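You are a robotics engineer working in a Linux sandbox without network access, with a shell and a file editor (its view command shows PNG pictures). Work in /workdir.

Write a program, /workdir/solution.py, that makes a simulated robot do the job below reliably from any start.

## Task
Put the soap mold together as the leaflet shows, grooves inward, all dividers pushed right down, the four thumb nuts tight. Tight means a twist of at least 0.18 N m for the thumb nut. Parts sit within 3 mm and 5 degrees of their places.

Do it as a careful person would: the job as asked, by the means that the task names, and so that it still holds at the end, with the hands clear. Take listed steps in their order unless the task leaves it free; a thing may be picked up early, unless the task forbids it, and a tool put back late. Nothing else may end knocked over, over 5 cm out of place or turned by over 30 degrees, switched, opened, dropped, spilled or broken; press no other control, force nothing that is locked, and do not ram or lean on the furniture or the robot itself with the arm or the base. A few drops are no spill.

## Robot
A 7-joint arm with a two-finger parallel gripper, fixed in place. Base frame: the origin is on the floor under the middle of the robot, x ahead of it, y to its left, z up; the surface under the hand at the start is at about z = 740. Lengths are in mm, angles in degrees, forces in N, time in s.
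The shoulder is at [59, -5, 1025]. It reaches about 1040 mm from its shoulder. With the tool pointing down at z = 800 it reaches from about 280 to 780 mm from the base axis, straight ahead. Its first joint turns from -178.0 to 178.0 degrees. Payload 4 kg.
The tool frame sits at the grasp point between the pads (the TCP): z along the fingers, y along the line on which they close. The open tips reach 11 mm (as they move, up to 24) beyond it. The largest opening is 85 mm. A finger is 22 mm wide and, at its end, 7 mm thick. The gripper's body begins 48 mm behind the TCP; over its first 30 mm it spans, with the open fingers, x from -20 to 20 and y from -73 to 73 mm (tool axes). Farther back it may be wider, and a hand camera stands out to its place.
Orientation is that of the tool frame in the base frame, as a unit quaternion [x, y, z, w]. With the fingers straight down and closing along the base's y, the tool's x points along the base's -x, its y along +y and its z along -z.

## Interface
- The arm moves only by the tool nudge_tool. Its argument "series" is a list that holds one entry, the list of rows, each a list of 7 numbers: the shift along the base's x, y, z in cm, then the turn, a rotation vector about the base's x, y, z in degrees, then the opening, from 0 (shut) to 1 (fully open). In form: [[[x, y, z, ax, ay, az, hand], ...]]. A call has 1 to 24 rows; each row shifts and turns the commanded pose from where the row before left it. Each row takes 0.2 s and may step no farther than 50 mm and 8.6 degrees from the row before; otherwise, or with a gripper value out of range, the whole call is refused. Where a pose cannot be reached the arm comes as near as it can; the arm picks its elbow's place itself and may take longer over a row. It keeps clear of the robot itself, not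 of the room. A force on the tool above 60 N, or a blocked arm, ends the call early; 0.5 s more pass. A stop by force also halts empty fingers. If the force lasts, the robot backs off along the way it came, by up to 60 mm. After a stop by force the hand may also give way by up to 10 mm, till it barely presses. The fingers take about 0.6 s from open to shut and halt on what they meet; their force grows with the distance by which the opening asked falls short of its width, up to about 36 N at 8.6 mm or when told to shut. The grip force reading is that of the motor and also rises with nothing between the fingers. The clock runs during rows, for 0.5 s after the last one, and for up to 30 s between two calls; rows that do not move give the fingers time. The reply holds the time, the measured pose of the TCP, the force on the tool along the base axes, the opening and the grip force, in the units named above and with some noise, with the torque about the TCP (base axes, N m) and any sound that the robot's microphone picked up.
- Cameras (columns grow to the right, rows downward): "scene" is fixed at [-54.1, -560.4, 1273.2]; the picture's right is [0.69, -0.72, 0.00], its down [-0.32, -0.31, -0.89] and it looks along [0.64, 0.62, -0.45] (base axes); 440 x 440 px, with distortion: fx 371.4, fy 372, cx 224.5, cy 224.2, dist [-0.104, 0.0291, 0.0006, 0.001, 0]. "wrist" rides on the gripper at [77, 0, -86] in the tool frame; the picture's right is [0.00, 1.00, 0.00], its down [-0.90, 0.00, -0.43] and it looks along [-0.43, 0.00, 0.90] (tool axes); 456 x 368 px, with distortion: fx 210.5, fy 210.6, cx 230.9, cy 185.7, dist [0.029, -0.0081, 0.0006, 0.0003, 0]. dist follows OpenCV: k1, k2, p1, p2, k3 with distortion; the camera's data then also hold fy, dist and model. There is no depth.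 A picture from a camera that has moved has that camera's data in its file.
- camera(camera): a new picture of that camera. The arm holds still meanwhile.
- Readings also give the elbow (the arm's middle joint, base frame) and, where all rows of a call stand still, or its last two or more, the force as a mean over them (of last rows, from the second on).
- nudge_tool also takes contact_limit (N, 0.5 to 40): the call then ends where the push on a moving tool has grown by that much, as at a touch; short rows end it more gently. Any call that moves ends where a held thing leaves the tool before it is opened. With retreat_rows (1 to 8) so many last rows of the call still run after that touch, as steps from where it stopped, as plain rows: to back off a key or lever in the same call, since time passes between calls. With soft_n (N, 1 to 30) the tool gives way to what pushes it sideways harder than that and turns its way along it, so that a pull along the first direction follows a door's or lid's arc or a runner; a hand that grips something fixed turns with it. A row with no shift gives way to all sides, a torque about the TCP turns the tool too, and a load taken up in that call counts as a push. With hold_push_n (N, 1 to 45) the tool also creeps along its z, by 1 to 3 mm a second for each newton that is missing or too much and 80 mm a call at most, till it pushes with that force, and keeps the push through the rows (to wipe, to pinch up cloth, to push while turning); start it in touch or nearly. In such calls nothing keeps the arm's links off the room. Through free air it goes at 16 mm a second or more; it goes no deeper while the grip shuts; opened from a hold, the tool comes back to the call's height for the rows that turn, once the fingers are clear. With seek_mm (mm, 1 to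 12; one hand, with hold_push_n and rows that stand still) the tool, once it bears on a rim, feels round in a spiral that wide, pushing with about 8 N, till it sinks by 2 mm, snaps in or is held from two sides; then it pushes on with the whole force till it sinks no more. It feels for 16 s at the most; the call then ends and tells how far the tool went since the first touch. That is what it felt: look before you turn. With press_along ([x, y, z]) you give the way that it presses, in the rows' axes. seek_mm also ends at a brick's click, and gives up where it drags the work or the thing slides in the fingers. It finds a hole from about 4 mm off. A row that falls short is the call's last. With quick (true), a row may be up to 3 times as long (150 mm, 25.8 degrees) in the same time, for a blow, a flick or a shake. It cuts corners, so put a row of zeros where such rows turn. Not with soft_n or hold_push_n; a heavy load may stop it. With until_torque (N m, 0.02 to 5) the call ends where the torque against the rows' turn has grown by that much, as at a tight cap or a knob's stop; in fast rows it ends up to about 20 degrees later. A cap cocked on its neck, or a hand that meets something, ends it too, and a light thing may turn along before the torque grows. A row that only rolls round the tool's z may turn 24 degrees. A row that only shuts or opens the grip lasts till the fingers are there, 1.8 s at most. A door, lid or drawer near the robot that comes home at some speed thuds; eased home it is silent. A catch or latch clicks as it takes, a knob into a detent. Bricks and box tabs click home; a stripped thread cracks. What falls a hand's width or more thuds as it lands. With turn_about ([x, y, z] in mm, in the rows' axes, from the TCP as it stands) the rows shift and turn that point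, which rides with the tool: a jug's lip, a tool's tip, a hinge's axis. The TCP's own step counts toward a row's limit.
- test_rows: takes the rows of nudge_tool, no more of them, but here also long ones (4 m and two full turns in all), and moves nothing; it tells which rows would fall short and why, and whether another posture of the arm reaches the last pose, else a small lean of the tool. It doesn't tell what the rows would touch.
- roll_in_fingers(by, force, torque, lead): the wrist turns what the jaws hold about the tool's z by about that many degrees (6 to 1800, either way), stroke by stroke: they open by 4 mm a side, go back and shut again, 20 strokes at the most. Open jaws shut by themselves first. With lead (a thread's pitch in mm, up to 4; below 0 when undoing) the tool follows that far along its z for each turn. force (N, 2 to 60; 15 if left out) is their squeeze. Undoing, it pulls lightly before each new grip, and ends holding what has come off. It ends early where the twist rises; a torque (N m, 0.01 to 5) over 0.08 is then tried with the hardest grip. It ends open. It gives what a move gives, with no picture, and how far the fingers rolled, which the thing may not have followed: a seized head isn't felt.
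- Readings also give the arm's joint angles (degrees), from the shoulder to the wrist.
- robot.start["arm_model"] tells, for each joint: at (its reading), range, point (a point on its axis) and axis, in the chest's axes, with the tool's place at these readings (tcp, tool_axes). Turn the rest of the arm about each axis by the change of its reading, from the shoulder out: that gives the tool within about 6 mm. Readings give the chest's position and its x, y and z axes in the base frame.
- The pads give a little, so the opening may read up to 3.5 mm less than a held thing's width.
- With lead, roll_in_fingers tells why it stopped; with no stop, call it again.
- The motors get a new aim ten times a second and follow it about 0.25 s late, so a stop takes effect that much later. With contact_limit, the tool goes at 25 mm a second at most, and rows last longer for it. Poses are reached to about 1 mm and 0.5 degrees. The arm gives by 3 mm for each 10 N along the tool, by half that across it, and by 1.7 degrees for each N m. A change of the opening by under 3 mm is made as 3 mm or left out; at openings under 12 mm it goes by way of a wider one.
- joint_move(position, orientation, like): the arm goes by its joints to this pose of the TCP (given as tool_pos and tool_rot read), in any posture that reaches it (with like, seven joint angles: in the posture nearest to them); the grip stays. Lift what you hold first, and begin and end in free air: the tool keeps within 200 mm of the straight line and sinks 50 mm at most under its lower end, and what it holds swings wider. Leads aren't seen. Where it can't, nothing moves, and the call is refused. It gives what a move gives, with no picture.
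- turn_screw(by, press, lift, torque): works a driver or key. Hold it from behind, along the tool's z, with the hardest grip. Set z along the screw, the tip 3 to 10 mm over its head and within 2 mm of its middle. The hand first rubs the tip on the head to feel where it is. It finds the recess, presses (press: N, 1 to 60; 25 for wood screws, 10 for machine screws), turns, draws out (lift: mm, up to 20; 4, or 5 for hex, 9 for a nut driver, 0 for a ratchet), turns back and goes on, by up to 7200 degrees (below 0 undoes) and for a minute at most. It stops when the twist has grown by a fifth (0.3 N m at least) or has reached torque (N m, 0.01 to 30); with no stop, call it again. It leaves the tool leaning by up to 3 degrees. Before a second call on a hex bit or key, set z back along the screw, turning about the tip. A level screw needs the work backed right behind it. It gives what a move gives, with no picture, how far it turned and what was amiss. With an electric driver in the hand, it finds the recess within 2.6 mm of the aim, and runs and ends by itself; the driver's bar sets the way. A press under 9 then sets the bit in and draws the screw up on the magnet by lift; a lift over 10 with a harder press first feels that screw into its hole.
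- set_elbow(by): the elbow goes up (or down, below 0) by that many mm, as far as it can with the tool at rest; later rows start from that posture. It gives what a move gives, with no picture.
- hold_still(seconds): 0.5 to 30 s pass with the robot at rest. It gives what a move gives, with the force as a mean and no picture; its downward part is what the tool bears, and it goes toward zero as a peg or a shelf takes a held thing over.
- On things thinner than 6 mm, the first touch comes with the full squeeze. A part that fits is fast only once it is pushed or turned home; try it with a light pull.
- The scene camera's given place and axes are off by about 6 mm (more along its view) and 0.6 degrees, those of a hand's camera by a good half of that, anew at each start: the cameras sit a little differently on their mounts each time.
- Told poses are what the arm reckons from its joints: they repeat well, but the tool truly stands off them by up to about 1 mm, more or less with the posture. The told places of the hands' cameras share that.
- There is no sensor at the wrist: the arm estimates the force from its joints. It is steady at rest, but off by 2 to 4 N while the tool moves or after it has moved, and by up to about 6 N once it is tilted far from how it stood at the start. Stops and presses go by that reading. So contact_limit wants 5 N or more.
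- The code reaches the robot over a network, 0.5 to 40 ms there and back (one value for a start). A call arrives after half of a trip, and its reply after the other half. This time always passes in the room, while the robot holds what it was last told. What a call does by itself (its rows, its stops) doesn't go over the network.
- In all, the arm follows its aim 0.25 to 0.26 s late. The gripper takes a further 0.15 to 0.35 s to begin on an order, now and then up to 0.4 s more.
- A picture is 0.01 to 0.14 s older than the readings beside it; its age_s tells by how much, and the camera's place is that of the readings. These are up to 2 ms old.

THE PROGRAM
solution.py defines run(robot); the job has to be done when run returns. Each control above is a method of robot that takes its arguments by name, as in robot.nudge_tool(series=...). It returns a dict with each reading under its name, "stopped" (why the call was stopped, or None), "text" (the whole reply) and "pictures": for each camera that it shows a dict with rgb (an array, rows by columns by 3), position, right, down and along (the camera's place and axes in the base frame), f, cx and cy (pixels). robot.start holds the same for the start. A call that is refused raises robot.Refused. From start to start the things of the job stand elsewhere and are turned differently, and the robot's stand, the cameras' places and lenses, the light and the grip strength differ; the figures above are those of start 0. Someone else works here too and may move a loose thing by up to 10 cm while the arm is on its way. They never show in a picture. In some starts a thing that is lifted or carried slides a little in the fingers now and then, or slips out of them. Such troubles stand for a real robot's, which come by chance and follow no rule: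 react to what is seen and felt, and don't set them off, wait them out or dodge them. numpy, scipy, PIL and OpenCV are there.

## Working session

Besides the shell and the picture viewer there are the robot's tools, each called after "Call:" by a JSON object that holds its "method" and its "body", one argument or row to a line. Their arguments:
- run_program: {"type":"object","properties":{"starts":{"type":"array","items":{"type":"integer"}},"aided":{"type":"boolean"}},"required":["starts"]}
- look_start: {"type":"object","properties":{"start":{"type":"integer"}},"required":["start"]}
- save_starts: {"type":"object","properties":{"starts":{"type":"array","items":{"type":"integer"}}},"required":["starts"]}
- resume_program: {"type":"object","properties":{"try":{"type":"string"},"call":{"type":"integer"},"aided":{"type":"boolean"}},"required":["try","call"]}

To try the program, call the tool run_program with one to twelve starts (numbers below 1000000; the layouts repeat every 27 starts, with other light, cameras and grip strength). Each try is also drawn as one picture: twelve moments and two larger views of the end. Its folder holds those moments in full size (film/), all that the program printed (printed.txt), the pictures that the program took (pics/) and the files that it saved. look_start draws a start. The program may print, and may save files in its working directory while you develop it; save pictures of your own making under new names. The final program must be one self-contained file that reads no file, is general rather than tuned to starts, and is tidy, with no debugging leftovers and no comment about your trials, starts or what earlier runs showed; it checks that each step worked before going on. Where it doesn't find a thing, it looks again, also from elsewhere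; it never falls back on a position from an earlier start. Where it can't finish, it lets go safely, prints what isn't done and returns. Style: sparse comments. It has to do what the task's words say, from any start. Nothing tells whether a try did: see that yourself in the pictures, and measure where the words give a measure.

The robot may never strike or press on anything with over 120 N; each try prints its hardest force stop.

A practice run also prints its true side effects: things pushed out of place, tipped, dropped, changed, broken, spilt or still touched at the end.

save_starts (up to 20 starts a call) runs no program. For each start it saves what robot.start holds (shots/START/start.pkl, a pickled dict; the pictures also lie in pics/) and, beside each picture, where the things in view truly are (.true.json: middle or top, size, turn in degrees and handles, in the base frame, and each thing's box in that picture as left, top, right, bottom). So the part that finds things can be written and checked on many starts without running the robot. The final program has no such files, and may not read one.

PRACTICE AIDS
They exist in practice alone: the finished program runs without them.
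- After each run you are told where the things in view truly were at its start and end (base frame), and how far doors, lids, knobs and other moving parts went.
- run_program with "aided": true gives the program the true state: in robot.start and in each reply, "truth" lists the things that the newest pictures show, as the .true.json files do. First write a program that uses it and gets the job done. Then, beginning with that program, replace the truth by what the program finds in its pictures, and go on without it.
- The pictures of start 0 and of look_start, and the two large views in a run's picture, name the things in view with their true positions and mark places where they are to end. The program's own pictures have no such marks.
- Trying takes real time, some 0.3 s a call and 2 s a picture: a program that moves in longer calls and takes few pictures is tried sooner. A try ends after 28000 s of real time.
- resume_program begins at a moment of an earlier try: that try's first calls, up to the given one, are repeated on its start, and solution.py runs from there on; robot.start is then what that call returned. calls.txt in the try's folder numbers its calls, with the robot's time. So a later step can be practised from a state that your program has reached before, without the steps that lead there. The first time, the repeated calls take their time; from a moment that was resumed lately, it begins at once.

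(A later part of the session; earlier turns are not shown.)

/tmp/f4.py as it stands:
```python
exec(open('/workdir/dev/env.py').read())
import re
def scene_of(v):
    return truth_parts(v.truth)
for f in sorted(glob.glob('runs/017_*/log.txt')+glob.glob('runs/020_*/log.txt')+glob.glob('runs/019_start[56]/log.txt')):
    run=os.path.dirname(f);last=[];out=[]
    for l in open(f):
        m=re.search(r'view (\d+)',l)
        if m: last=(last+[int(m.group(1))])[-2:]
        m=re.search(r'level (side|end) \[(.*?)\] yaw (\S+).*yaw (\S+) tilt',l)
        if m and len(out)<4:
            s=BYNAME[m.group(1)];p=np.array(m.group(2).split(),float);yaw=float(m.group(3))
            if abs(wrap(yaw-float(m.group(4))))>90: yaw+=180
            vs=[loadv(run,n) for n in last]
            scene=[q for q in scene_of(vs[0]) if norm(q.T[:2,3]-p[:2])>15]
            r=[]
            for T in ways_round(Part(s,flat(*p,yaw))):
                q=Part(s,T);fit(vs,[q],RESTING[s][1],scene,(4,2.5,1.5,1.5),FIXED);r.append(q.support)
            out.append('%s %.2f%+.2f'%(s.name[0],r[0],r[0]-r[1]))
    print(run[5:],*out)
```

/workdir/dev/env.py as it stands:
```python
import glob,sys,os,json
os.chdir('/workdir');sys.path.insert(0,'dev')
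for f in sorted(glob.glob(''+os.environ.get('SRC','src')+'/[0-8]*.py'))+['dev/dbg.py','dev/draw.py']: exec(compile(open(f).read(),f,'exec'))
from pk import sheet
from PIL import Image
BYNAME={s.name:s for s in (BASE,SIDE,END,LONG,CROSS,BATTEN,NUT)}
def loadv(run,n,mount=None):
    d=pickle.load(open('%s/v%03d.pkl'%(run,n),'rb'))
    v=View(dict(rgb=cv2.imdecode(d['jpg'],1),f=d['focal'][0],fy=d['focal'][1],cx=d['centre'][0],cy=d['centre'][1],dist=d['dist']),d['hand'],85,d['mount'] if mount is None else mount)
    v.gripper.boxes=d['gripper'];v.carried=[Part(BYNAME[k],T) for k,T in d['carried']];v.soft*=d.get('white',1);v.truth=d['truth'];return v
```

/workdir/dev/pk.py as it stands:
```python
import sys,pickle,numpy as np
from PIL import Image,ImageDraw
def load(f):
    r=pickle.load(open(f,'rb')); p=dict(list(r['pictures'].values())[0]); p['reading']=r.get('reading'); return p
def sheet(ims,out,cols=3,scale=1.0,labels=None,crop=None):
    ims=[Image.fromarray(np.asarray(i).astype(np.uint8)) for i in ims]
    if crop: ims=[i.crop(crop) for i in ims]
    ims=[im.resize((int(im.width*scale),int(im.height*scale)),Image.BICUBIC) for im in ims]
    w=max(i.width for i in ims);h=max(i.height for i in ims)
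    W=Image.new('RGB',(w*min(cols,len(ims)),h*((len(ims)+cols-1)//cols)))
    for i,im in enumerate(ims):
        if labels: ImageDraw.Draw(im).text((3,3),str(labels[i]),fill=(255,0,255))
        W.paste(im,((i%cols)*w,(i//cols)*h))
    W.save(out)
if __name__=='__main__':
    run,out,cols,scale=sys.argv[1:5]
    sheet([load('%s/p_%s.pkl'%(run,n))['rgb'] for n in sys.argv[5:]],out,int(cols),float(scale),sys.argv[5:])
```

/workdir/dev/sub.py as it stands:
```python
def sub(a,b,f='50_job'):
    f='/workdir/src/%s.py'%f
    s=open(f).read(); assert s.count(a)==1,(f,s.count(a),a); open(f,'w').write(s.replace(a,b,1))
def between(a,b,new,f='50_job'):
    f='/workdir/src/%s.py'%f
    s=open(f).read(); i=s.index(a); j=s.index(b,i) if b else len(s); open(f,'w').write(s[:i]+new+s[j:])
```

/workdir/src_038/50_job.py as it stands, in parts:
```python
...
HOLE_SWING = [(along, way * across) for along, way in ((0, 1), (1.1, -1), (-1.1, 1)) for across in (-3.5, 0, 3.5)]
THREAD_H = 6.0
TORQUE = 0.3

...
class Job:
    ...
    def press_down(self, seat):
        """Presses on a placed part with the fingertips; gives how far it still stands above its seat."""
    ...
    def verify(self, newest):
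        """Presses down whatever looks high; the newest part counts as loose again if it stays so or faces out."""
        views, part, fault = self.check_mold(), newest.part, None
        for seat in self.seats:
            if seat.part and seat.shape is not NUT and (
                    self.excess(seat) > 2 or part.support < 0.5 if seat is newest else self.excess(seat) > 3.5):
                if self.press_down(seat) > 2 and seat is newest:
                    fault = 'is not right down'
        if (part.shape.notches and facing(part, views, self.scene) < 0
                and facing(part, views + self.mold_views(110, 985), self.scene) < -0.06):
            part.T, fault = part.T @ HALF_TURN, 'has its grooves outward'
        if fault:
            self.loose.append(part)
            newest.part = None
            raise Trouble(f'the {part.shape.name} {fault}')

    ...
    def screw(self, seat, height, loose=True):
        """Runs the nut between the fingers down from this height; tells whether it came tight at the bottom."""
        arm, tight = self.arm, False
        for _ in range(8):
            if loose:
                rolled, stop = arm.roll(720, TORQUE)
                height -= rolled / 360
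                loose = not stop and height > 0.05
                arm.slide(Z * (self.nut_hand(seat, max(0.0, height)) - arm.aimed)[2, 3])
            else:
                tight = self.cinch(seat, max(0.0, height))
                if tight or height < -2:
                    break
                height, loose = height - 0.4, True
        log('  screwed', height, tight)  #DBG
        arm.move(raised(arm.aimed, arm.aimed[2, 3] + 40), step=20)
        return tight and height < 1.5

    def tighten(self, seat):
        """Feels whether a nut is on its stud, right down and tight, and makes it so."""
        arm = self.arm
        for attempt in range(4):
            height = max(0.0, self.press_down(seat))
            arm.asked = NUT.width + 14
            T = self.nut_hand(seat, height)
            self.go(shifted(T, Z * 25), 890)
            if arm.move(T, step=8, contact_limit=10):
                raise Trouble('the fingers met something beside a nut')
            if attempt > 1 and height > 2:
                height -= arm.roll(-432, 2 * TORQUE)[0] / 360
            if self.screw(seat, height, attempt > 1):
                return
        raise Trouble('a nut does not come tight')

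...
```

```bash
cd /workdir; cat dev/s1.py; cat dev/f4.py
```

```text
exec(open('/workdir/dev/drops.py').read())
k,m=int(sys.argv[1]),int(sys.argv[2]);seen=set()
runs=[r for r in sorted(glob.glob('runs/0[12][0-9]_start*'),reverse=True) if r[5:8]>='017' and glob.glob(r+'/job_0_*.pkl')]
runs=[r for r in runs if not (r[9:] in seen or seen.add(r[9:]))]
for run in runs[k::m]:
    job=min(glob.glob(run+'/job_0_*.pkl'),key=lambda f:int(f.split('_')[-1][:-4]));d=pickle.load(open(job,'rb'))
    j=offline_job(d);t0=time.time();views=[]
    for n in range(1,18):
        dd=pickle.load(open('%s/v%03d.pkl'%(run,n),'rb'))
        if dd['call']>d['call']: break
        v=loadv(run,n,d['mount']);v.soft*=d['white']/dd['white'];views.append(v)
    tr={(t['name'],tuple(t['centre'])):t for v in views for t in v.truth or []}.values()
    old=list(j.loose);j.loose=[];out=[]
    for shape in (END,LONG,CROSS,SIDE,BATTEN,NUT):
        j.loose+=find(shape,views,j.table_area(),j.scene,j.floor,j.missing(shape))
        ok=lambda p:any(t['name']==TRUE_NAME[shape] and norm(middle(p)-t['centre'])<12 for t in tr)
        a=[p for p in j.loose if p.shape is shape];b=[p for p in old if p.shape is shape]
        out.append('%d/%d(%d/%d)%s'%(sum(map(ok,a)),len(a),sum(map(ok,b)),len(b),'%.2f'%min([p.merit for p in a]+[1])))
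    print(run[5:],*out,'t%.0f'%(time.time()-t0),flush=True)
exec(open('/workdir/dev/drops.py').read())
if os.environ.get("V"): VERBOSE=True;LOGF[0]=True
k,m=int(sys.argv[1]),int(sys.argv[2])
def cases():
    for run,shape,at,n,truth in drops():
        yield run,shape,at,n,lambda:(*load_drop(run,n),truth)
    for run,shape,at,ns,job in [*drops21("runs/02[1-3]_*/log.txt"),*drops21("runs/03[3-9]_*/log.txt")]:
        def f():
            j,views,tr=load21(run,ns,job)
            if j.placed: j.track_mold(views)
            return j,views,[(t['centre'],t['yaw'],t['tilt']) for t in tr if t['name']==TRUE_NAME[shape]]
        yield run,shape,at,ns[0],f
for i,(run,shape,at,n,f) in enumerate(cases()):
    if i%m!=k or len(sys.argv)>3 and not any(x==run[5:]+':%d'%n for x in sys.argv[3:]): continue
    j,views,truth=f();t0=time.time()
    new=[t for t in truth if not any(norm(middle(p)-t[0])<10 for p in j.scene)]
    r=find(shape,views,j.table_area(at,220),j.scene,j.floor,1,j.obstacles() if "poise" in globals() else True)
    if not r or not new: print(run[5:],n,shape.name[:5],'NONE',new,*map(describe,r),flush=True);continue
    p=r[0];t=min(new,key=lambda t:norm(middle(p)-t[0]));e=norm(middle(p)-t[0])
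    print(run[5:],n,shape.name[:5],'OK ' if e<4.5 and abs(min(tilt_of(p.T),180-tilt_of(p.T))-min(t[2],180-t[2]))<5 else 'BAD','e %.1f'%e,'tilt %.0f/%d yaw %.0f/%d'%(tilt_of(p.T),t[2],yaw_of(p.T),t[1]),'sup %.2f/%d m %.2f'%(p.support,p.seen,p.merit),'t %.0f'%(time.time()-t0),flush=True)
```

```bash
cd /workdir && for d in runs/03[1-8]_start*; do echo -n "$(basename $d): "; grep -h "PRESS nut" $d/log.txt | sed 's/.*nut//' | tr -d '[]\n'; echo; done | grep -v ": $"; echo; for d in runs/03[78]_start*; do echo -n "$(basename $d): "; grep -h "PRESS [^n]" $d/log.txt | sed 's/.*PRESS//' | tr -d '\n'; echo; done
```

```text
031_start35:  0.46 0.45 0.48 0.41
031_start36:  0.77 0.58 0.73 0.67
031_start37:  0.56 0.78 0.66 0.47
031_start38:  0.54 0.33 0.46 0.67
031_start39:  0.33 0.24 0.34 0.55
031_start40:  0.35 0.21 0.38 0.16
031_start41:  1.09 1.41 1.4 1.11
031_start42:  0.76 0.75 0.77 0.75
031_start43:  0.3 0.1 0.21 0.12
031_start44:  0.62 0.83 0.63 0.74
031_start45:  0.54 0.52 0.64 0.43
031_start46:  0.61 0.6 0.63 0.72
038_start540:  0.34 0.24 0.29 0.19
038_start545:  0.41 0.32 0.33 0.63
038_start551:  1.35 1.56 1.46 1.89 1.69 1.79 1.59 1.57 1.47 1.29
038_start552:  0.43 0.04 0.23 0.11
038_start555:  0.24 0.17 0.1 0.05
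038_start556:  0.59 0.48 0.58 0.68
038_start560:  0.77 0.78 0.68 0.58
038_start561:  0.11 0.06 -0.12 0.08
038_start562:  0.2 0.47 0.06 0.36
038_start566:  0.3 0.51 0.36 0.29

037_start501: 
037_start506:  long divider [0.94 0.84] batten [10.39  5.39] batten [11.11  5.11] batten [10.87  4.17]
037_start508: 
037_start513: 
037_start514: 
037_start519: 
037_start520: 
037_start521: 
037_start522: 
037_start523: 
038_start540: 
038_start545:  long divider [-0.06  0.14]
038_start551: 
038_start552: 
038_start555:  batten [0.28 0.48] batten [0.2 0.2]
038_start556:  long divider [0.69 0.49]
038_start560:  long divider [0.77 0.67]
038_start561: 
038_start562: 
038_start566: 
```

```bash
cd /workdir && cat src/40_arm.py src/45_grasp.py; cat dev/final.sh; cat dev/drops.py
```

```text
# ---------------------------------------------------------------- arm

DOWN = np.diag([1.0, -1.0, -1.0])
SHOULDER = np.array([60.0, 0.0, 1025.0])
UPPER_ARM, FOREARM, WRIST_TO_TCP = 420.8, 314.3, 309.5
FULL_OPENING, WRIST_BEND = 85.0, 112.0
ROW_UNITS = np.array([10, 10, 10, 1, 1, 1])
OUT_OF_REACH, LEANT = 'out of reach', 'leant on'


class Trouble(Exception):
    """A step did not work."""


class Dropped(Trouble):
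    """A part has left the fingers."""


def aim(p, side=0.0, lean=0.0):
    """A hand pose pointing down with its camera toward heading `side`, leaning toward the camera."""
    return pose(p, turn(Z * side) @ turn(-Y * lean) @ DOWN)


def wrist_of(T):
    return T[:3, 3] - WRIST_TO_TCP * T[:3, 2] - SHOULDER


def lean_and_roll(T):
    """The hand's lean as a rotation vector, and its roll measured from the arm's own heading."""
    axis = np.cross(-Z, T[:3, 2])
    lean = unit(axis) * np.degrees(np.arctan2(norm(axis), -T[2, 2]))
    return lean, wrap(heading(turn(-lean) @ T[:3, 0]) - heading(wrist_of(T)))


def elbow_angles(w):
    """The upper arm's angle from upright and the elbow's bend for this place of the wrist."""
    d = min(norm(w), UPPER_ARM + FOREARM - 1)
    bend = 180 - np.degrees(np.arccos((UPPER_ARM ** 2 + FOREARM ** 2 - d * d) / (2 * UPPER_ARM * FOREARM)))
    lift = np.degrees(np.arccos((UPPER_ARM ** 2 + d * d - FOREARM ** 2) / (2 * UPPER_ARM * d)))
    return 90 - np.degrees(np.arcsin(w[2] / norm(w))) - lift, bend


def reachable(T, stretch=726.0):
    w = wrist_of(T)
    if not (248 < norm(w) < stretch and norm(w[:2]) > 150):
        return False
    slope = np.radians(sum(elbow_angles(w)))
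    forearm = np.r_[np.sin(slope) * unit(w[:2]), np.cos(slope)]
    return forearm @ T[:3, 2] > np.cos(np.radians(WRIST_BEND)) and abs(lean_and_roll(T)[1]) < 160 - 50 * abs(T[2, 1])


def elbow_up(T):
    """Joint angles near those that reach T with the elbow on top."""
    w = wrist_of(T)
    (upper, bend), (lean, roll) = elbow_angles(w), lean_and_roll(T)
    return [float(a) for a in (heading(w), upper, 0, bend, 0, 180 - upper - bend - norm(lean), roll)]


def difference(A, B):
    return np.r_[B[:3, 3] - A[:3, 3], rotvec(B[:3, :3] @ A[:3, :3].T)]


def between(A, B, step, angle=8.0):
    """Poses from A to B, easing in and out; the wrist never rolls through its stop."""
    (lean_a, roll_a), (lean_b, roll_b) = lean_and_roll(A), lean_and_roll(B)
    side_a, side_b = roll_a + heading(wrist_of(A)), roll_b + heading(wrist_of(B))
    size = max(norm(B[:3, 3] - A[:3, 3]) / step, (norm(lean_b - lean_a) + abs(side_b - side_a)) / angle)
    count = max(1, int(np.ceil(size)))
    paces = np.r_[0.5, np.ones(count - 1), 0.5] if count > 1 else np.ones(1)
    return [pose(A[:3, 3] + s * (B[:3, 3] - A[:3, 3]),
                 turn(lean_a + s * (lean_b - lean_a)) @ turn(Z * (side_a + s * (side_b - side_a))) @ DOWN)
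            for s in np.cumsum(paces) / paces.sum()]


class Arm:
    def __init__(self, robot):
        self.robot, self.reading = robot, robot.start
        self.asked = FULL_OPENING
        self.aimed = self.T
        picture = robot.start['pictures']['wrist']
        u, _, vt = np.linalg.svd(np.array([picture[k] for k in ('right', 'down', 'along')], float).T)
        self.mount = inv(self.T) @ pose(picture['position'], u @ vt)

    @property
    def T(self):
        return pose(self.reading['tool_pos'], Rotation.from_quat(self.reading['tool_rot']).as_matrix())

    @property
    def opening(self):
        return self.reading['grip_width']

    @property
    def force(self):
        return np.array(self.reading['contact_force'])

    def call(self, control, **arguments):
        try:
            self.reading = control(**arguments)
        except self.robot.Refused as refusal:
            raise Trouble(f'a move was refused ({refusal})') from refusal

    def look(self):
        return View(self.robot.camera(camera='wrist')['pictures']['wrist'], self.T, self.opening, self.mount)

    def follow(self, path, **options):
        """Runs through these poses, one a row; tells why the arm was stopped, if it was."""
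        for i in range(0, len(path), 24):
            rows, end = [], self.aimed
            for T in path[i:i + 24]:
                row = np.round(difference(end, T) / ROW_UNITS, 2)
                end = pose(end[:3, 3] + 10 * row[:3], turn(row[3:]) @ end[:3, :3])
                rows.append([float(v) for v in (*row, self.asked / FULL_OPENING)])
            self.call(self.robot.nudge_tool, series=[rows], **options)
            stop = self.reading['stopped'] or next((s for s in (LEANT, OUT_OF_REACH) if s in self.reading['text']), None)
            self.aimed = self.T if stop else end
            if stop:
                if 'left the tool' in stop:
                    raise Dropped('a part slipped out of the fingers')
                return stop
        return None

    def move(self, *goals, step=45.0, **options):
        path = [self.aimed]
        for goal in goals:
            path += between(path[-1], goal, step)
        return self.follow(path[1:], **options)

    def slide(self, by, step=45.0, **options):
        return self.move(shifted(self.aimed, by), step=step, **options)

    def grip(self, opening):
        self.asked = float(np.clip(opening, 0, FULL_OPENING))
        self.follow([self.aimed])

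    def spin(self, by):
        """Turns the hand on the spot, to the left as seen from above."""
        start = self.aimed
        return self.follow([start @ flat(0, 0, 0, -a) for a in np.linspace(0, by, int(abs(by) / 8) + 2)[1:]])

    def roll(self, by, torque):
        """Screws what is between the fingers and unwinds the wrist; gives the angle rolled and why it stopped."""
        self.call(self.robot.roll_in_fingers, by=by, force=15, torque=torque, lead=float(np.sign(by)))
        self.aimed, self.asked = self.T, self.opening
        rolled, stop, wrist = (self.reading[key] for key in ('fingers rolled', 'stopped', 'joint angles'))
        log('  roll', by, rolled, stop, self.T[:3, 3], lean_and_roll(self.T)[1], wrist)  #DBG
        self.spin(np.clip(wrist[6], -100, 100) - wrist[6])
        return rolled, stop

    def unfold(self, T):
        """Goes to T by the joints, into the posture with the elbow on top."""
        self.call(self.robot.joint_move, position=[float(v) for v in T[:3, 3]], like=elbow_up(T),
                  orientation=[float(v) for v in Rotation.from_matrix(T[:3, :3]).as_quat()])
        self.aimed = self.T if self.reading['stopped'] else T



# ---------------------------------------------------------------- grasps and viewpoints

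FINGER_HALF_WIDTH = 11.0
# half width and thickness of a finger from this far behind its tip
FINGER_STEPS = ((FINGER_HALF_WIDTH, 7.5, 0), (8, 13, 5), (8, 19, 16), (8, 25, 28), (20, 32, 40))
# distances behind the TCP and radii of balls that enclose the wrist
WRIST_BALLS = np.array([(130, 165, 200, 235, 270, WRIST_TO_TCP), (48, 50, 52, 60, 72, 85)])
TRAVEL_Z = 915.0
NUT_LEANS, SKEWS = (0, 15, 30, 45, 55, -15, -28), (0, 15, -15, 28, -28, 40, -40)
# the hand's pose in a part's frame before and after the pads have squared the part, and the opening that it needs
Grasp = namedtuple('Grasp', 'hand squared opening cost')


def hand_bulk(opening):
    s, y, tip = Shape('hand', 0, 0, 0), opening / 2, tip_length(opening) - 1
    for side, (half, thick, back) in product((-1, 1), FINGER_STEPS):
        s.box(-half, half, *sorted((side * y, side * (y + thick))), -80, tip - back)
    s.box(-20, 20, -55, 55, -80, -44)
    s.box(-46, 46, -46, 46, -200, -78)
    s.box(46, 98, -30, 30, -125, -70)
    return s


def clearance(hand, opening, parts):
    """How near the hand comes to the table and these parts."""
    bulk = Part(hand_bulk(opening), hand)
    corners = apply(hand, [(b[i, 0], b[j, 1], b[1, 2]) for b in bulk.shape.boxes for i in (0, 1) for j in (0, 1)])
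    near = [p for p in parts if gap(hand[:3, 3], p) < 130]
    spine = apply(hand, -np.outer(WRIST_BALLS[0], Z))
    low = (spine[:, 2] - WRIST_BALLS[1]).min()
    return min([corners[:, 2].min() - TABLE_Z, low - TABLE_Z] + [gap(corners, p).min() for p in near]
               + [gap(apply(p.T, p.shape.points), bulk).min() for p in near]
               + [(gap(spine, p) - WRIST_BALLS[1]).min() for p in parts if low < BOARD_Z + STUD_TOP + 10])


def grasp(shape, offset, side, lean, depth, skew=0.0):
    """The hand's pose in the part's frame, with the lowest fingertip corner `depth` under its top."""
    a, tip = np.radians(lean), tip_length(shape.width) - 1
    z = shape.height - depth + tip * np.cos(a) + FINGER_HALF_WIDTH * abs(np.sin(a))
    back = np.tan(a) * (z - shape.height + depth / 2)
    return flat(0, 0, 0, side) @ flat(offset, 0, 0, skew) @ aim((-back, 0, z), 0, lean)


def top_grasps(shape, skews=(0,)):
    """Grasps of a standing part; fingers that come askew turn it as they shut."""
    offsets = {SIDE: (35, 0, -35), BATTEN: (0, -30, 30, -55, 55)}.get(shape, (0,))
    depths = (8.5, 7, 5.5, 4) if shape is BATTEN else (32, 26, 20)
    leans = (0, 10, 20, -10) if shape is CROSS else (0, 10, 20, 30, 40, 50, -10, -20)
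    for side, lean, offset, depth, skew in product((0, 180), leans, offsets, depths, skews):
        cost = abs(lean) * (1 if lean > 0 else 2) + 0.3 * abs(offset - offsets[0]) + 40 * (1 - depth / depths[0]) + abs(skew)
        a = np.radians(abs(skew))
        yield Grasp(grasp(shape, offset, side, lean, depth, skew), grasp(shape, offset, side, lean, depth),
                    (shape.width + 2 * FINGER_HALF_WIDTH * np.sin(a)) / np.cos(a), cost)


def aslant_grasps():
    """Grasps of a batten that the hand cannot come square to; more askew, a leaning pad would ride over it."""
    for side, lean, offset, depth, skew, cant in product((0, 180), range(0, 51, 10), (0, -30, 30, -55, 55), (10.5, 8.5, 6.5),
                                                         (0, 8, -8, 15, -15), (0, 5, -5, 9, -9)):
        yield Grasp(about_middle(BATTEN, X * cant) @ grasp(BATTEN, offset, side, lean, depth, skew),
                    grasp(BATTEN, offset, side, lean, depth), BATTEN.width + 0.5 * abs(skew),
                    lean + 0.3 * abs(offset) - 7 * depth + 2 * abs(skew) + abs(cant))


def face_grasps(part):
    """Grasps of a leaning or fallen part by its faces; fingers that come canted turn its top as they shut."""
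    shape, cants = part.shape, (0, 12, 24) if fallen(part) else (0, 12, 24, 34, -12, -24)
    for side, lean, offset, depth, cant in product((0, 180), (0, 25, -25), (0, 20, -20, 35, -35, 50, -50), (24, 15), cants):
        G = grasp(shape, offset, side, lean, depth)
        pivot = Z * (0 if fallen(part) else shape.height - depth / 2)
        yield Grasp(pose(pivot, turn(-X * cant * np.copysign(1, part.T[2, 1]))) @ pose(-pivot) @ G, G,
                    shape.width + (2 * shape.height if fallen(part) else depth) * np.sin(np.radians(abs(cant))),
                    0.6 * abs(lean) + 0.3 * abs(offset) + 2 * (24 - depth) + abs(cant))


def edge_grasps(part):
    """Grasps of a lying part from above, by its long edges."""
    shape, size = part.shape, (0, part.shape.width, part.shape.height)
    up = unit(part.T[2, :3] * [0, 1, 1])
    if abs(up[2]) > 0.55:
        return
    frame = pose(Z * shape.height / 2, np.c_[X, np.cross(up, X), up])
    span, height = np.abs(frame[:3, 1:3].T) @ size
    far = 70 if shape is SIDE else shape.length / 2 - 20
    for side, lean, offset in product((0, 180), (0, 15, 30, -15), np.linspace(-far, far, 7)):
        G = frame @ flat(0, 0, -height / 2) @ grasp(Shape(shape.name, shape.length, span, height), offset, side, lean, height - 3)
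        yield Grasp(G, G, span, 2 * abs(lean) + 0.2 * abs(offset))


def laid_flat(part):
    """The part's pose on a level place, with the face up that is up now and its top toward -y."""
    shape = part.shape
    return pose(Z * shape.width / 2, turn(X * 90)) @ flat(0, 0, -shape.height / 2, 180 * (part.T[2, 1] < 0))


def span_of(shape, G):
    """A part's size between the pads."""
    return float(np.abs(G[:3, 1]) @ (shape.length, shape.width, shape.height))


def way_out(part, hand):
    """The way in which open fingers come off a part."""
    out = unit(np.cross(part.T[:3, 0], hand[:3, 1]))
    return Z if part.shape is NUT else -np.sign(out @ hand[:3, 2]) * out


def nut_grasp(nut, way, lean, depth):
    """The hand around a nut's head, with the lowest fingertip corner `depth` under the head's middle."""
    a, sign = np.radians(abs(lean)) + 1e-6, np.copysign(1, lean)
    ahead = sign * (min(5 / np.tan(a), 2 * FINGER_HALF_WIDTH * np.cos(a)) - 5 * np.tan(a)) / 2
    corner = apply(nut.T, Z * (COLLAR_H + NUT_H) / 2) - turn(Z * way) @ (ahead, 0, depth)
    return aim(corner, way, lean) @ flat(sign * FINGER_HALF_WIDTH, 0, 1 - tip_length(NUT.width))


def unrest(grip, lean):
    """How far from upright a held nut comes to lie if let go with this lean; on its rim is halfway."""
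    tilt = tilt_of(aim((0, 0, 0), 0, lean) @ grip)
    return (tilt if tilt < 58 else 100 + 4 * abs(tilt - 92)) + 0.2 * abs(lean)


def raised(T, z):
    """T lifted to z, and drawn toward the robot as far as the arm's reach demands."""
    T = shifted(T, Z * max(0.0, z - T[2, 3]))
    while norm(wrist_of(T)) > 724:
        T = shifted(T, -5 * unit(wrist_of(T) * [1, 1, 0]))
    return T


def vantage(point, eye_z, mount, leans=(25, 35, 15, 45, 5, 55, -5)):
    """A hand pose from which the camera, at height eye_z, sees the point clear of the fingers."""
    side = 0.6 * heading(point)
    for lean in leans:
        eye = np.r_[point[:2], eye_z] - (eye_z - point[2]) * np.tan(np.radians(lean - 14)) * (turn(Z * side) @ X)
        T = aim((0, 0, 0), side, lean)
        T = shifted(T, eye - T[:3, :3] @ mount[:3, 3])
        if reachable(T):
            return T
    if norm(point[:2]) > 500:
        return raised(aim(np.r_[point[:2], eye_z - 110], side, max(leans)), 0)
    return aim(np.r_[360 * unit(point[:2]), eye_z - 90], side)
#!/bin/bash
# tidy build: no logging
cd /workdir; cat src/[0-8]*.py | grep -v '#DBG' | python3 -c "
import sys,re
s=sys.stdin.read()
s=re.sub(r'\n{4,}','\n\n\n',s)
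s=re.sub(r'\n+(# -{64} )',r'\n\n\n\1',s)
open(sys.argv[1],'w').write(s.rstrip()+'\n')" ${1:-solution.py}
python3 -m py_compile ${1:-solution.py}; grep -nE '\b(log|rep|describe|keep_view|keep_job|truth_of|TRUE_NAME|VERBOSE|Spy|traceback|pickle|time)\b[(.\[]' ${1:-solution.py} | grep -v 'cv2.log'; wc ${1:-solution.py}
exec(open('/workdir/dev/env.py').read())
import re
class FakeRobot:
    def __init__(s): s.start=pickle.load(open('shots/0/start.pkl','rb'))
def offline_job(d):
    j=Job(FakeRobot());SPY[0]=type('S',(),dict(calls=0,truth=None,t=0))();load_job(j,d);SPY[0]=None;return j
def drops():
    for f in sorted(glob.glob('runs/019_*/log.txt')):
        run=os.path.dirname(f);prev={}
        for l in open(f):
            m=re.search(r'DROP (.*?) (\d+) \[(.*?)\] (\d+) (.*)',l)
            if m: yield run,BYNAME[m.group(1)],np.array(m.group(3).split(),float),int(m.group(4)),eval(m.group(5))
def load_drop(run,n):
    j=offline_job(pickle.load(open('%s/job_drop%d.pkl'%(run,n),'rb')))
    return j,[loadv(run,n+k) for k in range(4)]
def drops21(pat='runs/02[1-9]_*/log.txt'):
    for f in sorted(glob.glob(pat)):
        run=os.path.dirname(f);vs=[];job=None
        for l in open(f):
            m=re.search(r'=== seat (\d+) (.*?) call (\d+)',l)
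            if m: job='%s/job_%s_%s.pkl'%(run,m.group(1),m.group(3));shape=BYNAME[m.group(2)]
            m=re.search(r'view (\d+) call',l)
            if m: vs.append(int(m.group(1)))
            m=re.search(r'DROPPED \[(.*?)\]',l)
            if m: yield run,shape,np.array(m.group(1).split(),float),vs[-4:],job
def load21(run,ns,job):
    j=offline_job(pickle.load(open(job,'rb')));j.held=None;views=[loadv(run,n) for n in ns]
    tr={}
    for v in views:
        for t in v.truth or []: tr[(t['name'],tuple(t['centre']))]=t
    return j,views,list(tr.values())
```

```bash
cd /workdir && python3 - <<'E'
exec(open('dev/sub.py').read())
sub("THREAD_H = 6.0\nTORQUE = 0.3","THREAD_H, SEATED = 6.0, 2.7\nTORQUE = 0.3",'50_job')
sub("if self.press_down(seat) > 2 and seat is newest:","if self.press_down(seat) > SEATED and seat is newest:",'50_job')
sub("return tight and height < 1.5","return tight and height < SEATED",'50_job')
sub("if attempt > 1 and height > 2:","if attempt > 1 and height > SEATED:",'50_job')
E
grep -n "cand batten\|loose\|fallen\|=== seat\|RETRY\|PUSH\|near batten\|slid batten\|rested\|level batten\|READY" runs/038_start560/log.txt | cut -c1-200 | head -90
```

```text
52:  51     cand batten [725.5 621.  748.8] yaw 56.64 rp [-2.6  1.1] sup 0.67/434 | true d [1.4 2.3 1.7] yaw 147 tilt 4
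53:  51     cand batten [713.6 603.2 747.6] yaw 56.63 rp [-2.8  2.3] sup 0.52/382 | true d [-10.5 -15.5   0.6] yaw 147 tilt 4
54:  51     cand batten [741.5 645.6 746.7] yaw 56.75 rp [-2.5  1.4] sup 0.48/428 | true d [17.4 26.9 -0.3] yaw 147 tilt 4
55:  51     cand batten [751.9 663.8 747.7] yaw 57.25 rp [ 1.2 -0. ] sup 0.50/388 | true d [28.  44.7  0.7] yaw 147 tilt 4
56:  51     cand batten [661.9 -42.6 745.2] yaw -0.21 rp [-11.   -0.1] sup 0.37/855 | true d [ 53.9 280.4  -1.9] yaw 148 tilt 4
63:  51   loose end [665.  501.6 749.3] yaw 0.18 rp [0.7 0.3] sup 0.93/672 | true d [0.1 0.4 0.8] yaw 0 tilt 0
64:  51   loose end [665.  456.8 749.3] yaw -179.91 rp [-0.8 -0.3] sup 0.83/819 | true d [0.1 0.5 0.8] yaw 180 tilt 0
65:  51   loose long divider [665.1 -92.1 750.2] yaw -0.04 rp [-0.2 -0. ] sup 0.77/952 | true d [0.1 0.  1.7] yaw 0 tilt 0
66:  51   loose long divider [664.6 -54.3 750.1] yaw -0.02 rp [-0.4  0.1] sup 0.80/1059 | true d [-0.4 -0.1  1.6] yaw 0 tilt 0
67:  51   loose cross divider [ 665.1 -129.9  750.2] yaw -0.03 rp [-0.1 -0. ] sup 0.77/571 | true d [0.1 0.1 1.7] yaw 0 tilt 0
68:  51   loose cross divider [ 665.9 -168.3  750.4] yaw -0.07 rp [-0.5 -0. ] sup 0.82/631 | true d [ 0.9 -0.   1.9] yaw 0 tilt 0
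69:  51   loose cross divider [ 665.4 -205.5  750.5] yaw -0.02 rp [0.2 0. ] sup 0.77/600 | true d [0.4 0.4 2. ] yaw 0 tilt 0
70:  51   loose side [665.1 346.8 749.6] yaw -179.99 rp [-1. -0.] sup 0.91/1635 | true d [0.1 0.4 1.1] yaw 180 tilt 0
71:  51   loose side [665.1 401.3 749.7] yaw 0.08 rp [0.4 0.2] sup 0.82/1411 | true d [0.1 0.2 1.2] yaw 0 tilt 0
72:  51   loose batten [725.5 621.  748.8] yaw 56.64 rp [-2.6  1.1] sup 0.67/434 | true d [1.4 2.3 1.7] yaw 147 tilt 4
73:  51   loose nut [540.1 251.1 749.4] yaw 0.00 rp [-0.1 -0. ] sup 0.93/370 | true d [0.1 0.1 0.9] yaw -90 tilt 0
74:  51   loose nut [524.1 207.2 749.4] yaw 0.00 rp [-0.  -0.1] sup 0.84/416 | true d [0.1 0.2 0.9] yaw 106 tilt 0
75:  51   loose nut [498.1  76.2 749.5] yaw -0.00 rp [-0.  0.] sup 0.85/341 | true d [0.1 0.2 1. ] yaw -153 tilt 0
76:  51   loose nut [486.  151.7 743.4] yaw 135.76 rp [-12.2  13.1] sup 0.73/358 | true d [ 0.7 -0.3  1.6] yaw -12 tilt 17
77:  51 === seat 0 side call 28 [33.5, 43.6, -5.0, 70.0, 16.6, 43.6, -28.6]
111: 131 === seat 1 side call 70 [8.9, 30.3, -0.3, 104.9, 6.5, 19.8, -10.4]
117: 136   READY nut [539.9 251.1 749.1] yaw 15.00 rp [ 0. -0.] sup 0.99/85 | true d [-0.1  0.1  0.6] yaw -90 tilt 0 (array([  0.  ,   0.  ,  25.53, 180.  ,  -0.  ,  -0.  ]), 42, 0) False
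128: 159   READY nut [524.1 207.5 749.1] yaw 0.00 rp [0. 0.] sup 0.98/90 | true d [0.1 0.5 0.6] yaw 106 tilt 0 (array([ -0.  ,   0.  ,  25.53, 180.  ,   0.  ,   0.  ]), 42, 0) False
139: 182   READY nut [498.3  76.4 749. ] yaw 0.00 rp [0. 0.] sup 0.95/84 | true d [0.3 0.4 0.5] yaw -153 tilt 0 (array([ -0.  ,   0.  ,  25.53, 180.  ,   0.  ,   0.  ]), 42, 0) False
150: 205   READY nut [486.5 151.8 744.6] yaw -1.04 rp [ -0.  -19.3] sup 0.89/87 | true d [ 1.  -0.2  2.7] yaw -12 tilt 16 (array([   6.25,   -0.  ,   27.47, -177.46,    0.  ,   30.13]), 42, 0) False
202: 324 === seat 2 end call 189 [20.7, 25.6, -6.3, 113.9, 28.7, 18.7, -40.3]
231: 369 === seat 3 end call 224 [3.1, 22.4, -10.2, 120.3, 27.4, 14.3, -31.7]
261: 418 === seat 4 long divider call 261 [19.0, 25.8, -9.1, 114.1, 33.9, 19.2, -45.2]
291: 489 === seat 5 long divider call 306 [4.2, 47.5, -6.6, 70.2, 5.0, 62.6, -3.6]
319: 542 === seat 6 cross divider call 342 [11.1, 22.0, 0.0, 120.6, 12.0, 12.5, -17.5]
346: 589 === seat 7 cross divider call 377 [9.2, 22.0, -2.6, 120.3, 17.1, 13.2, -22.3]
373: 639 === seat 8 cross divider call 412 [7.7, 22.1, -4.6, 120.0, 19.5, 14.0, -25.0]
400: 686 === seat 9 batten call 447 [14.8, 26.1, -14.5, 114.0, 38.2, 20.4, -48.7]
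410: 708     cand batten [ 730.4 -127.7  746. ] yaw 89.44 rp [0.6 1.2] sup 0.37/625 | true d [122.5 195.4  -1. ] yaw 148 tilt 4
411: 708     cand batten [ 728.1 -150.5  745.4] yaw 89.22 rp [-7.6  1.1] sup 0.26/693 | true d [119.4 172.6  -1.6] yaw 148 tilt 4
412: 708     cand batten [ 632.8 -286.   747.1] yaw 56.90 rp [-7.   0.2] sup 0.40/382 | true d [24.3 37.3  0. ] yaw 148 tilt 4
413: 708     cand batten [ 731.9 -103.2  744.3] yaw 87.00 rp [3.4 3.4] sup 0.33/579 | true d [124.2 220.1  -2.8] yaw 148 tilt 4
414: 708     cand batten [ 591.4 -133.6  742.1] yaw 90.28 rp [ 0.7 -0.8] sup 0.37/439 | true d [-16.5 189.3  -4.9] yaw 148 tilt 4
415: 708     fallen batten [ 593.1 -134.8  765.1] yaw 90.46 rp [69.7 -1. ] sup 0.50/480 | true d [-10.3 188.2  14.9] yaw 148 tilt 4 0.50
416: 708   loose batten [725.5 621.  748.8] yaw 56.64 rp [-2.6  1.1] sup 0.67/434 | true d [1.4 2.3 1.7] yaw 147 tilt 4
417: 708   loose nut [525.4 466.2 749. ] yaw -0.03 rp [0.  0.1] sup 0.96/155 | true d [0.4 0.2 0.5] yaw -105 tilt 0
418: 708   loose nut [525.4 346.2 749. ] yaw 39.97 rp [ 0. -0.] sup 0.96/157 | true d [0.4 0.2 0.5] yaw 146 tilt 0
419: 708   loose nut [ 525.1 -143.8  749. ] yaw -0.03 rp [0. 0.] sup 0.95/150 | true d [1.1 0.2 0.5] yaw -154 tilt 0
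420: 708   loose nut [585.8 345.8 749.6] yaw -40.03 rp [-0.  -4.2] sup 0.89/164 | true d [-0.6  0.2  1. ] yaw -53 tilt 0
421: 708   loose batten [ 593.1 -134.8  765.1] yaw 90.46 rp [69.7 -1. ] sup 0.50/480 | true d [-10.3 188.2  14.9] yaw 148 tilt 4
424: 742   near batten [ 593.8 -130.6  761.5] yaw 90.15 rp [72.8 -0. ] sup 0.41/237 | true d [ -9.4 192.4  11. ] yaw 148 tilt 4 1.0
425: 742     cand batten [ 592.  -128.6  743.8] yaw 89.76 rp [-3.6  1. ] sup 0.40/300 | true d [-16.4 194.4  -3.2] yaw 148 tilt 4
426: 742     cand batten [ 591.6 -106.5  744.7] yaw 90.11 rp [-3.9  0.2] sup 0.38/299 | true d [-16.7 216.5  -2.3] yaw 148 tilt 4
427: 742     cand batten [ 650.6 -272.   745.8] yaw 81.89 rp [-1.8  0.4] sup 0.07/267 | true d [42.5 51.1 -1.2] yaw 148 tilt 4
428: 742     cand batten [ 724.3 -186.2  745.2] yaw 177.37 rp [ 0.9 -0.2] sup 0.06/185 | true d [116.3 136.9  -1.8] yaw 148 tilt 4
429: 742     cand batten [719.4 -70.3 746.9] yaw 3.06 rp [2.1 0.5] sup 0.10/157 | true d [111.5 252.5  -0.1] yaw 148 tilt 4
430: 742     fallen batten [ 592.2 -116.9  761.2] yaw 90.01 rp [78.7  0.3] sup 0.55/308 | true d [-10.9 206.1  10.2] yaw 148 tilt 4 0.50
431: 742   slid batten [ 592.2 -116.9  761.2] yaw 90.01 rp [78.7  0.3] sup 0.55/308 | true d [-10.9 206.1  10.2] yaw 148 tilt 4
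432: 742   rested batten [ 604.8 -114.7  749. ] yaw 90.19 rp [0. 0.] sup 0.39/300 | true d [ -3.2 208.3   2. ] yaw 148 tilt 4
433: 742   level batten [ 592.1 -117.1  761.3] yaw 90.06 rp [78.8  0.1] sup 0.50/303 | true d [-10.9 205.9  10.2] yaw 148 tilt 4 5
434: 742   READY batten [ 592.1 -117.1  761.3] yaw 90.06 rp [78.8  0.1] sup 0.50/303 | true d [-10.9 205.9  10.2] yaw 148 tilt 4 None False
435: 773   PUSH batten [ 592.1 -117.1  761.3] yaw 90.06 rp [78.8  0.1] sup 0.50/303 | true d [-10.9 205.9  10.2] yaw 148 tilt 4 [30.    0.03  0.  ] [ 572.84 -117.16  804.17  180.      0.09    0.  ]
444: 792   near batten [ 615.1 -118.8  762.9] yaw 89.97 rp [80.7  1.3] sup 0.23/294 | true d [ 12.1 204.2  11.7] yaw 148 tilt 4 1.0
445: 792     cand batten [ 730.2 -128.1  743.5] yaw 89.15 rp [10.7  1.8] sup 0.36/307 | true d [123.1 195.1  -3.6] yaw 148 tilt 4
446: 792     cand batten [ 729.1 -105.4  746.2] yaw 88.48 rp [ 3.6 -2. ] sup 0.33/304 | true d [121.4 217.4  -0.8] yaw 148 tilt 4
447: 792     cand batten [ 590.7 -129.   742.7] yaw 89.86 rp [6. 1.] sup 0.38/230 | true d [-16.8 194.   -4.4] yaw 148 tilt 4
448: 792     cand batten [ 728.5 -172.1  746.2] yaw 90.36 rp [ 0.4 -0.3] sup 0.27/302 | true d [120.5 150.9  -0.8] yaw 148 tilt 4
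449: 792     cand batten [ 590.6 -104.3  743.3] yaw 90.42 rp [ 3.3 -1. ] sup 0.35/212 | true d [-17.1 218.6  -3.7] yaw 148 tilt 4
450: 792     fallen batten [ 592.5 -114.2  759.9] yaw 89.79 rp [84.5  1. ] sup 0.49/296 | true d [-10.5 208.7   8.4] yaw 148 tilt 4 0.44
453: 824   near batten [ 615.4 -119.3  762.2] yaw 90.20 rp [78.4 -1. ] sup 0.27/291 | true d [ 12.3 203.7  11.2] yaw 148 tilt 4 1.0
454: 824     cand batten [ 729.1 -128.2  744.3] yaw 90.60 rp [ 3.4 -0.7] sup 0.36/309 | true d [121.4 194.7  -2.7] yaw 148 tilt 4
455: 824     cand batten [ 591.1 -128.9  742.9] yaw 89.65 rp [3.2 1.8] sup 0.37/230 | true d [-16.6 194.2  -4.1] yaw 148 tilt 4
456: 824     cand batten [ 729.4 -103.9  745. ] yaw 89.19 rp [ 4.  -2.6] sup 0.27/299 | true d [121.8 218.9  -2. ] yaw 148 tilt 4
457: 824     cand batten [ 728.  -170.8  746.4] yaw 89.75 rp [1.7 0.7] sup 0.24/305 | true d [120.2 152.3  -0.6] yaw 148 tilt 4
458: 824     cand batten [ 604.  -103.1  744.3] yaw 90.01 rp [6.9 0.7] sup 0.44/334 | true d [ -3.4 219.9  -2.7] yaw 148 tilt 4
459: 824     fallen batten [ 589.5 -115.   777.5] yaw 89.74 rp [69.4  1.3] sup 0.46/313 | true d [-13.8 208.   27.3] yaw 148 tilt 4 0.43
460: 824   slid batten [ 604.  -103.1  744.3] yaw 90.01 rp [6.9 0.7] sup 0.44/334 | true d [ -3.4 219.9  -2.7] yaw 148 tilt 4
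463: 856   near batten [ 604.2 -104.3  740.5] yaw 90.29 rp [ 8.3 -0.7] sup 0.31/273 | true d [ -3.1 218.7  -6.5] yaw 148 tilt 4 1.0
464: 856     cand batten [ 589.9 -128.6  746.4] yaw 89.68 rp [9.2 1.4] sup 0.46/223 | true d [-17.4 194.5  -0.6] yaw 148 tilt 4
465: 856     cand batten [ 590.9 -103.   744.5] yaw 89.29 rp [-0.4  3.2] sup 0.45/265 | true d [-17.2 220.3  -2.5] yaw 148 tilt 4
466: 856     cand batten [ 744.5 -188.9  746.7] yaw -0.41 rp [-1.6 -0.1] sup 0.04/143 | true d [136.5 134.3  -0.3] yaw 148 tilt 4
467: 856     cand batten [ 743.5 -124.2  746.2] yaw 90.31 rp [-2.   4.5] sup 0.33/327 | true d [135.3 199.2  -0.8] yaw 148 tilt 4
468: 856     cand batten [ 659.  -232.   749.4] yaw 90.01 rp [1.6 0.2] sup 0.14/312 | true d [51.2 91.   2.4] yaw 148 tilt 4
469: 856   slid batten [ 590.9 -103.   744.5] yaw 89.29 rp [-0.4  3.2] sup 0.45/265 | true d [-17.2 220.3  -2.5] yaw 148 tilt 4
472: 859   near batten [ 591.4 -103.8  746.6] yaw 90.15 rp [-7.1 -0.1] sup 0.44/272 | true d [-17.3 219.2  -0.4] yaw 148 tilt 4 1.0
473: 859     cand batten [ 590.8 -129.5  746.9] yaw 90.57 rp [-1.3 -1.2] sup 0.34/248 | true d [-17.3 193.4  -0.1] yaw 148 tilt 4
474: 859     cand batten [ 606.3 -110.6  744.4] yaw 90.16 rp [-3.8 -0.8] sup 0.31/249 | true d [ -2.  212.3  -2.6] yaw 148 tilt 4
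475: 859     cand batten [ 593.6 -152.7  743.9] yaw 93.35 rp [-2.9 -2.1] sup 0.25/248 | true d [-14.7 170.1  -3.1] yaw 148 tilt 4
476: 859     cand batten [694.2 -17.5 743.9] yaw 4.98 rp [-1.1 -0.6] sup 0.21/205 | true d [ 86.2 305.6  -3.1] yaw 148 tilt 4
477: 859     cand batten [724.  -11.2 742.9] yaw 1.99 rp [ 5.6 -1.7] sup 0.19/140 | true d [115.9 311.3  -4.1] yaw 148 tilt 4
478: 859   slid batten [ 591.4 -103.8  746.6] yaw 90.15 rp [-7.1 -0.1] sup 0.44/272 | true d [-17.3 219.2  -0.4] yaw 148 tilt 4
479: 859 RETRY the batten is not where it was 
480: 859 === seat 9 batten call 495 [-34.7, 28.4, -24.0, 116.7, 32.3, 14.1, -21.2]
495: 888     cand batten [ 611.6 -317.9  748.9] yaw 57.28 rp [-11.3  -0.2] sup 0.56/289 | true d [2.8 5.6 1.8] yaw 148 tilt 4
496: 888     cand batten [ 732.2 -122.   743.2] yaw 88.91 rp [3.5 1.1] sup 0.27/489 | true d [124.5 201.1  -3.8] yaw 148 tilt 4
```

```bash
cd /workdir && sed -n 1,52p runs/038_start560/log.txt | grep -n "view" | cut -c1-140; sed -n 400,410p runs/038_start560/log.txt | cut -c1-140; cat dev/vw.py
```

```text
1:   9       view 1 call 2
5:  11       view 2 call 4
6:  16       view 3 call 6
7:  20       view 4 call 8
8:  22       view 5 call 10
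9:  25       view 6 call 12
10:  29       view 7 call 14
24:  39       view 8 call 16
25:  41       view 9 call 18
26:  43       view 10 call 20
27:  45       view 11 call 22
28:  47       view 12 call 24
29:  49       view 13 call 26
30:  51       view 14 call 28
 686 === seat 9 batten call 447 [14.8, 26.1, -14.5, 114.0, 38.2, 20.4, -48.7]
 691       view 85 call 449
 693       view 86 call 451
 695       view 87 call 453
 697       view 88 call 455
 699       view 89 call 457
 701       view 90 call 459
 703       view 91 call 461
 706       view 92 call 463
 708       view 93 call 465
 708     cand batten [ 730.4 -127.7  746. ] yaw 89.44 rp [0.6 1.2] sup 0.37/625 | true d [122.5 195.4  -1. ] yaw 148 tilt 4
import sys,pickle,cv2,glob
sys.path.insert(0,'/workdir/dev')
from pk import sheet
# vw.py cols scale run:n,n,n ...
ims=[];lab=[]
for a in sys.argv[3:]:
    r,ns=a.split(':');r=glob.glob('/workdir/runs/*'+r)[0]
    for n in ns.split(','): ims.append(cv2.imdecode(pickle.load(open('%s/v%03d.pkl'%(r,int(n)),'rb'))['jpg'],1));lab.append(r.split('/')[-1]+' '+n)
sheet(ims,'/workdir/v/a.png',int(sys.argv[1]),float(sys.argv[2]),lab)
```

```bash
cd /workdir && python3 dev/vw.py 3 1.3 038_start560:8,9,10,85,86,87
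```

```text
(no output)
```

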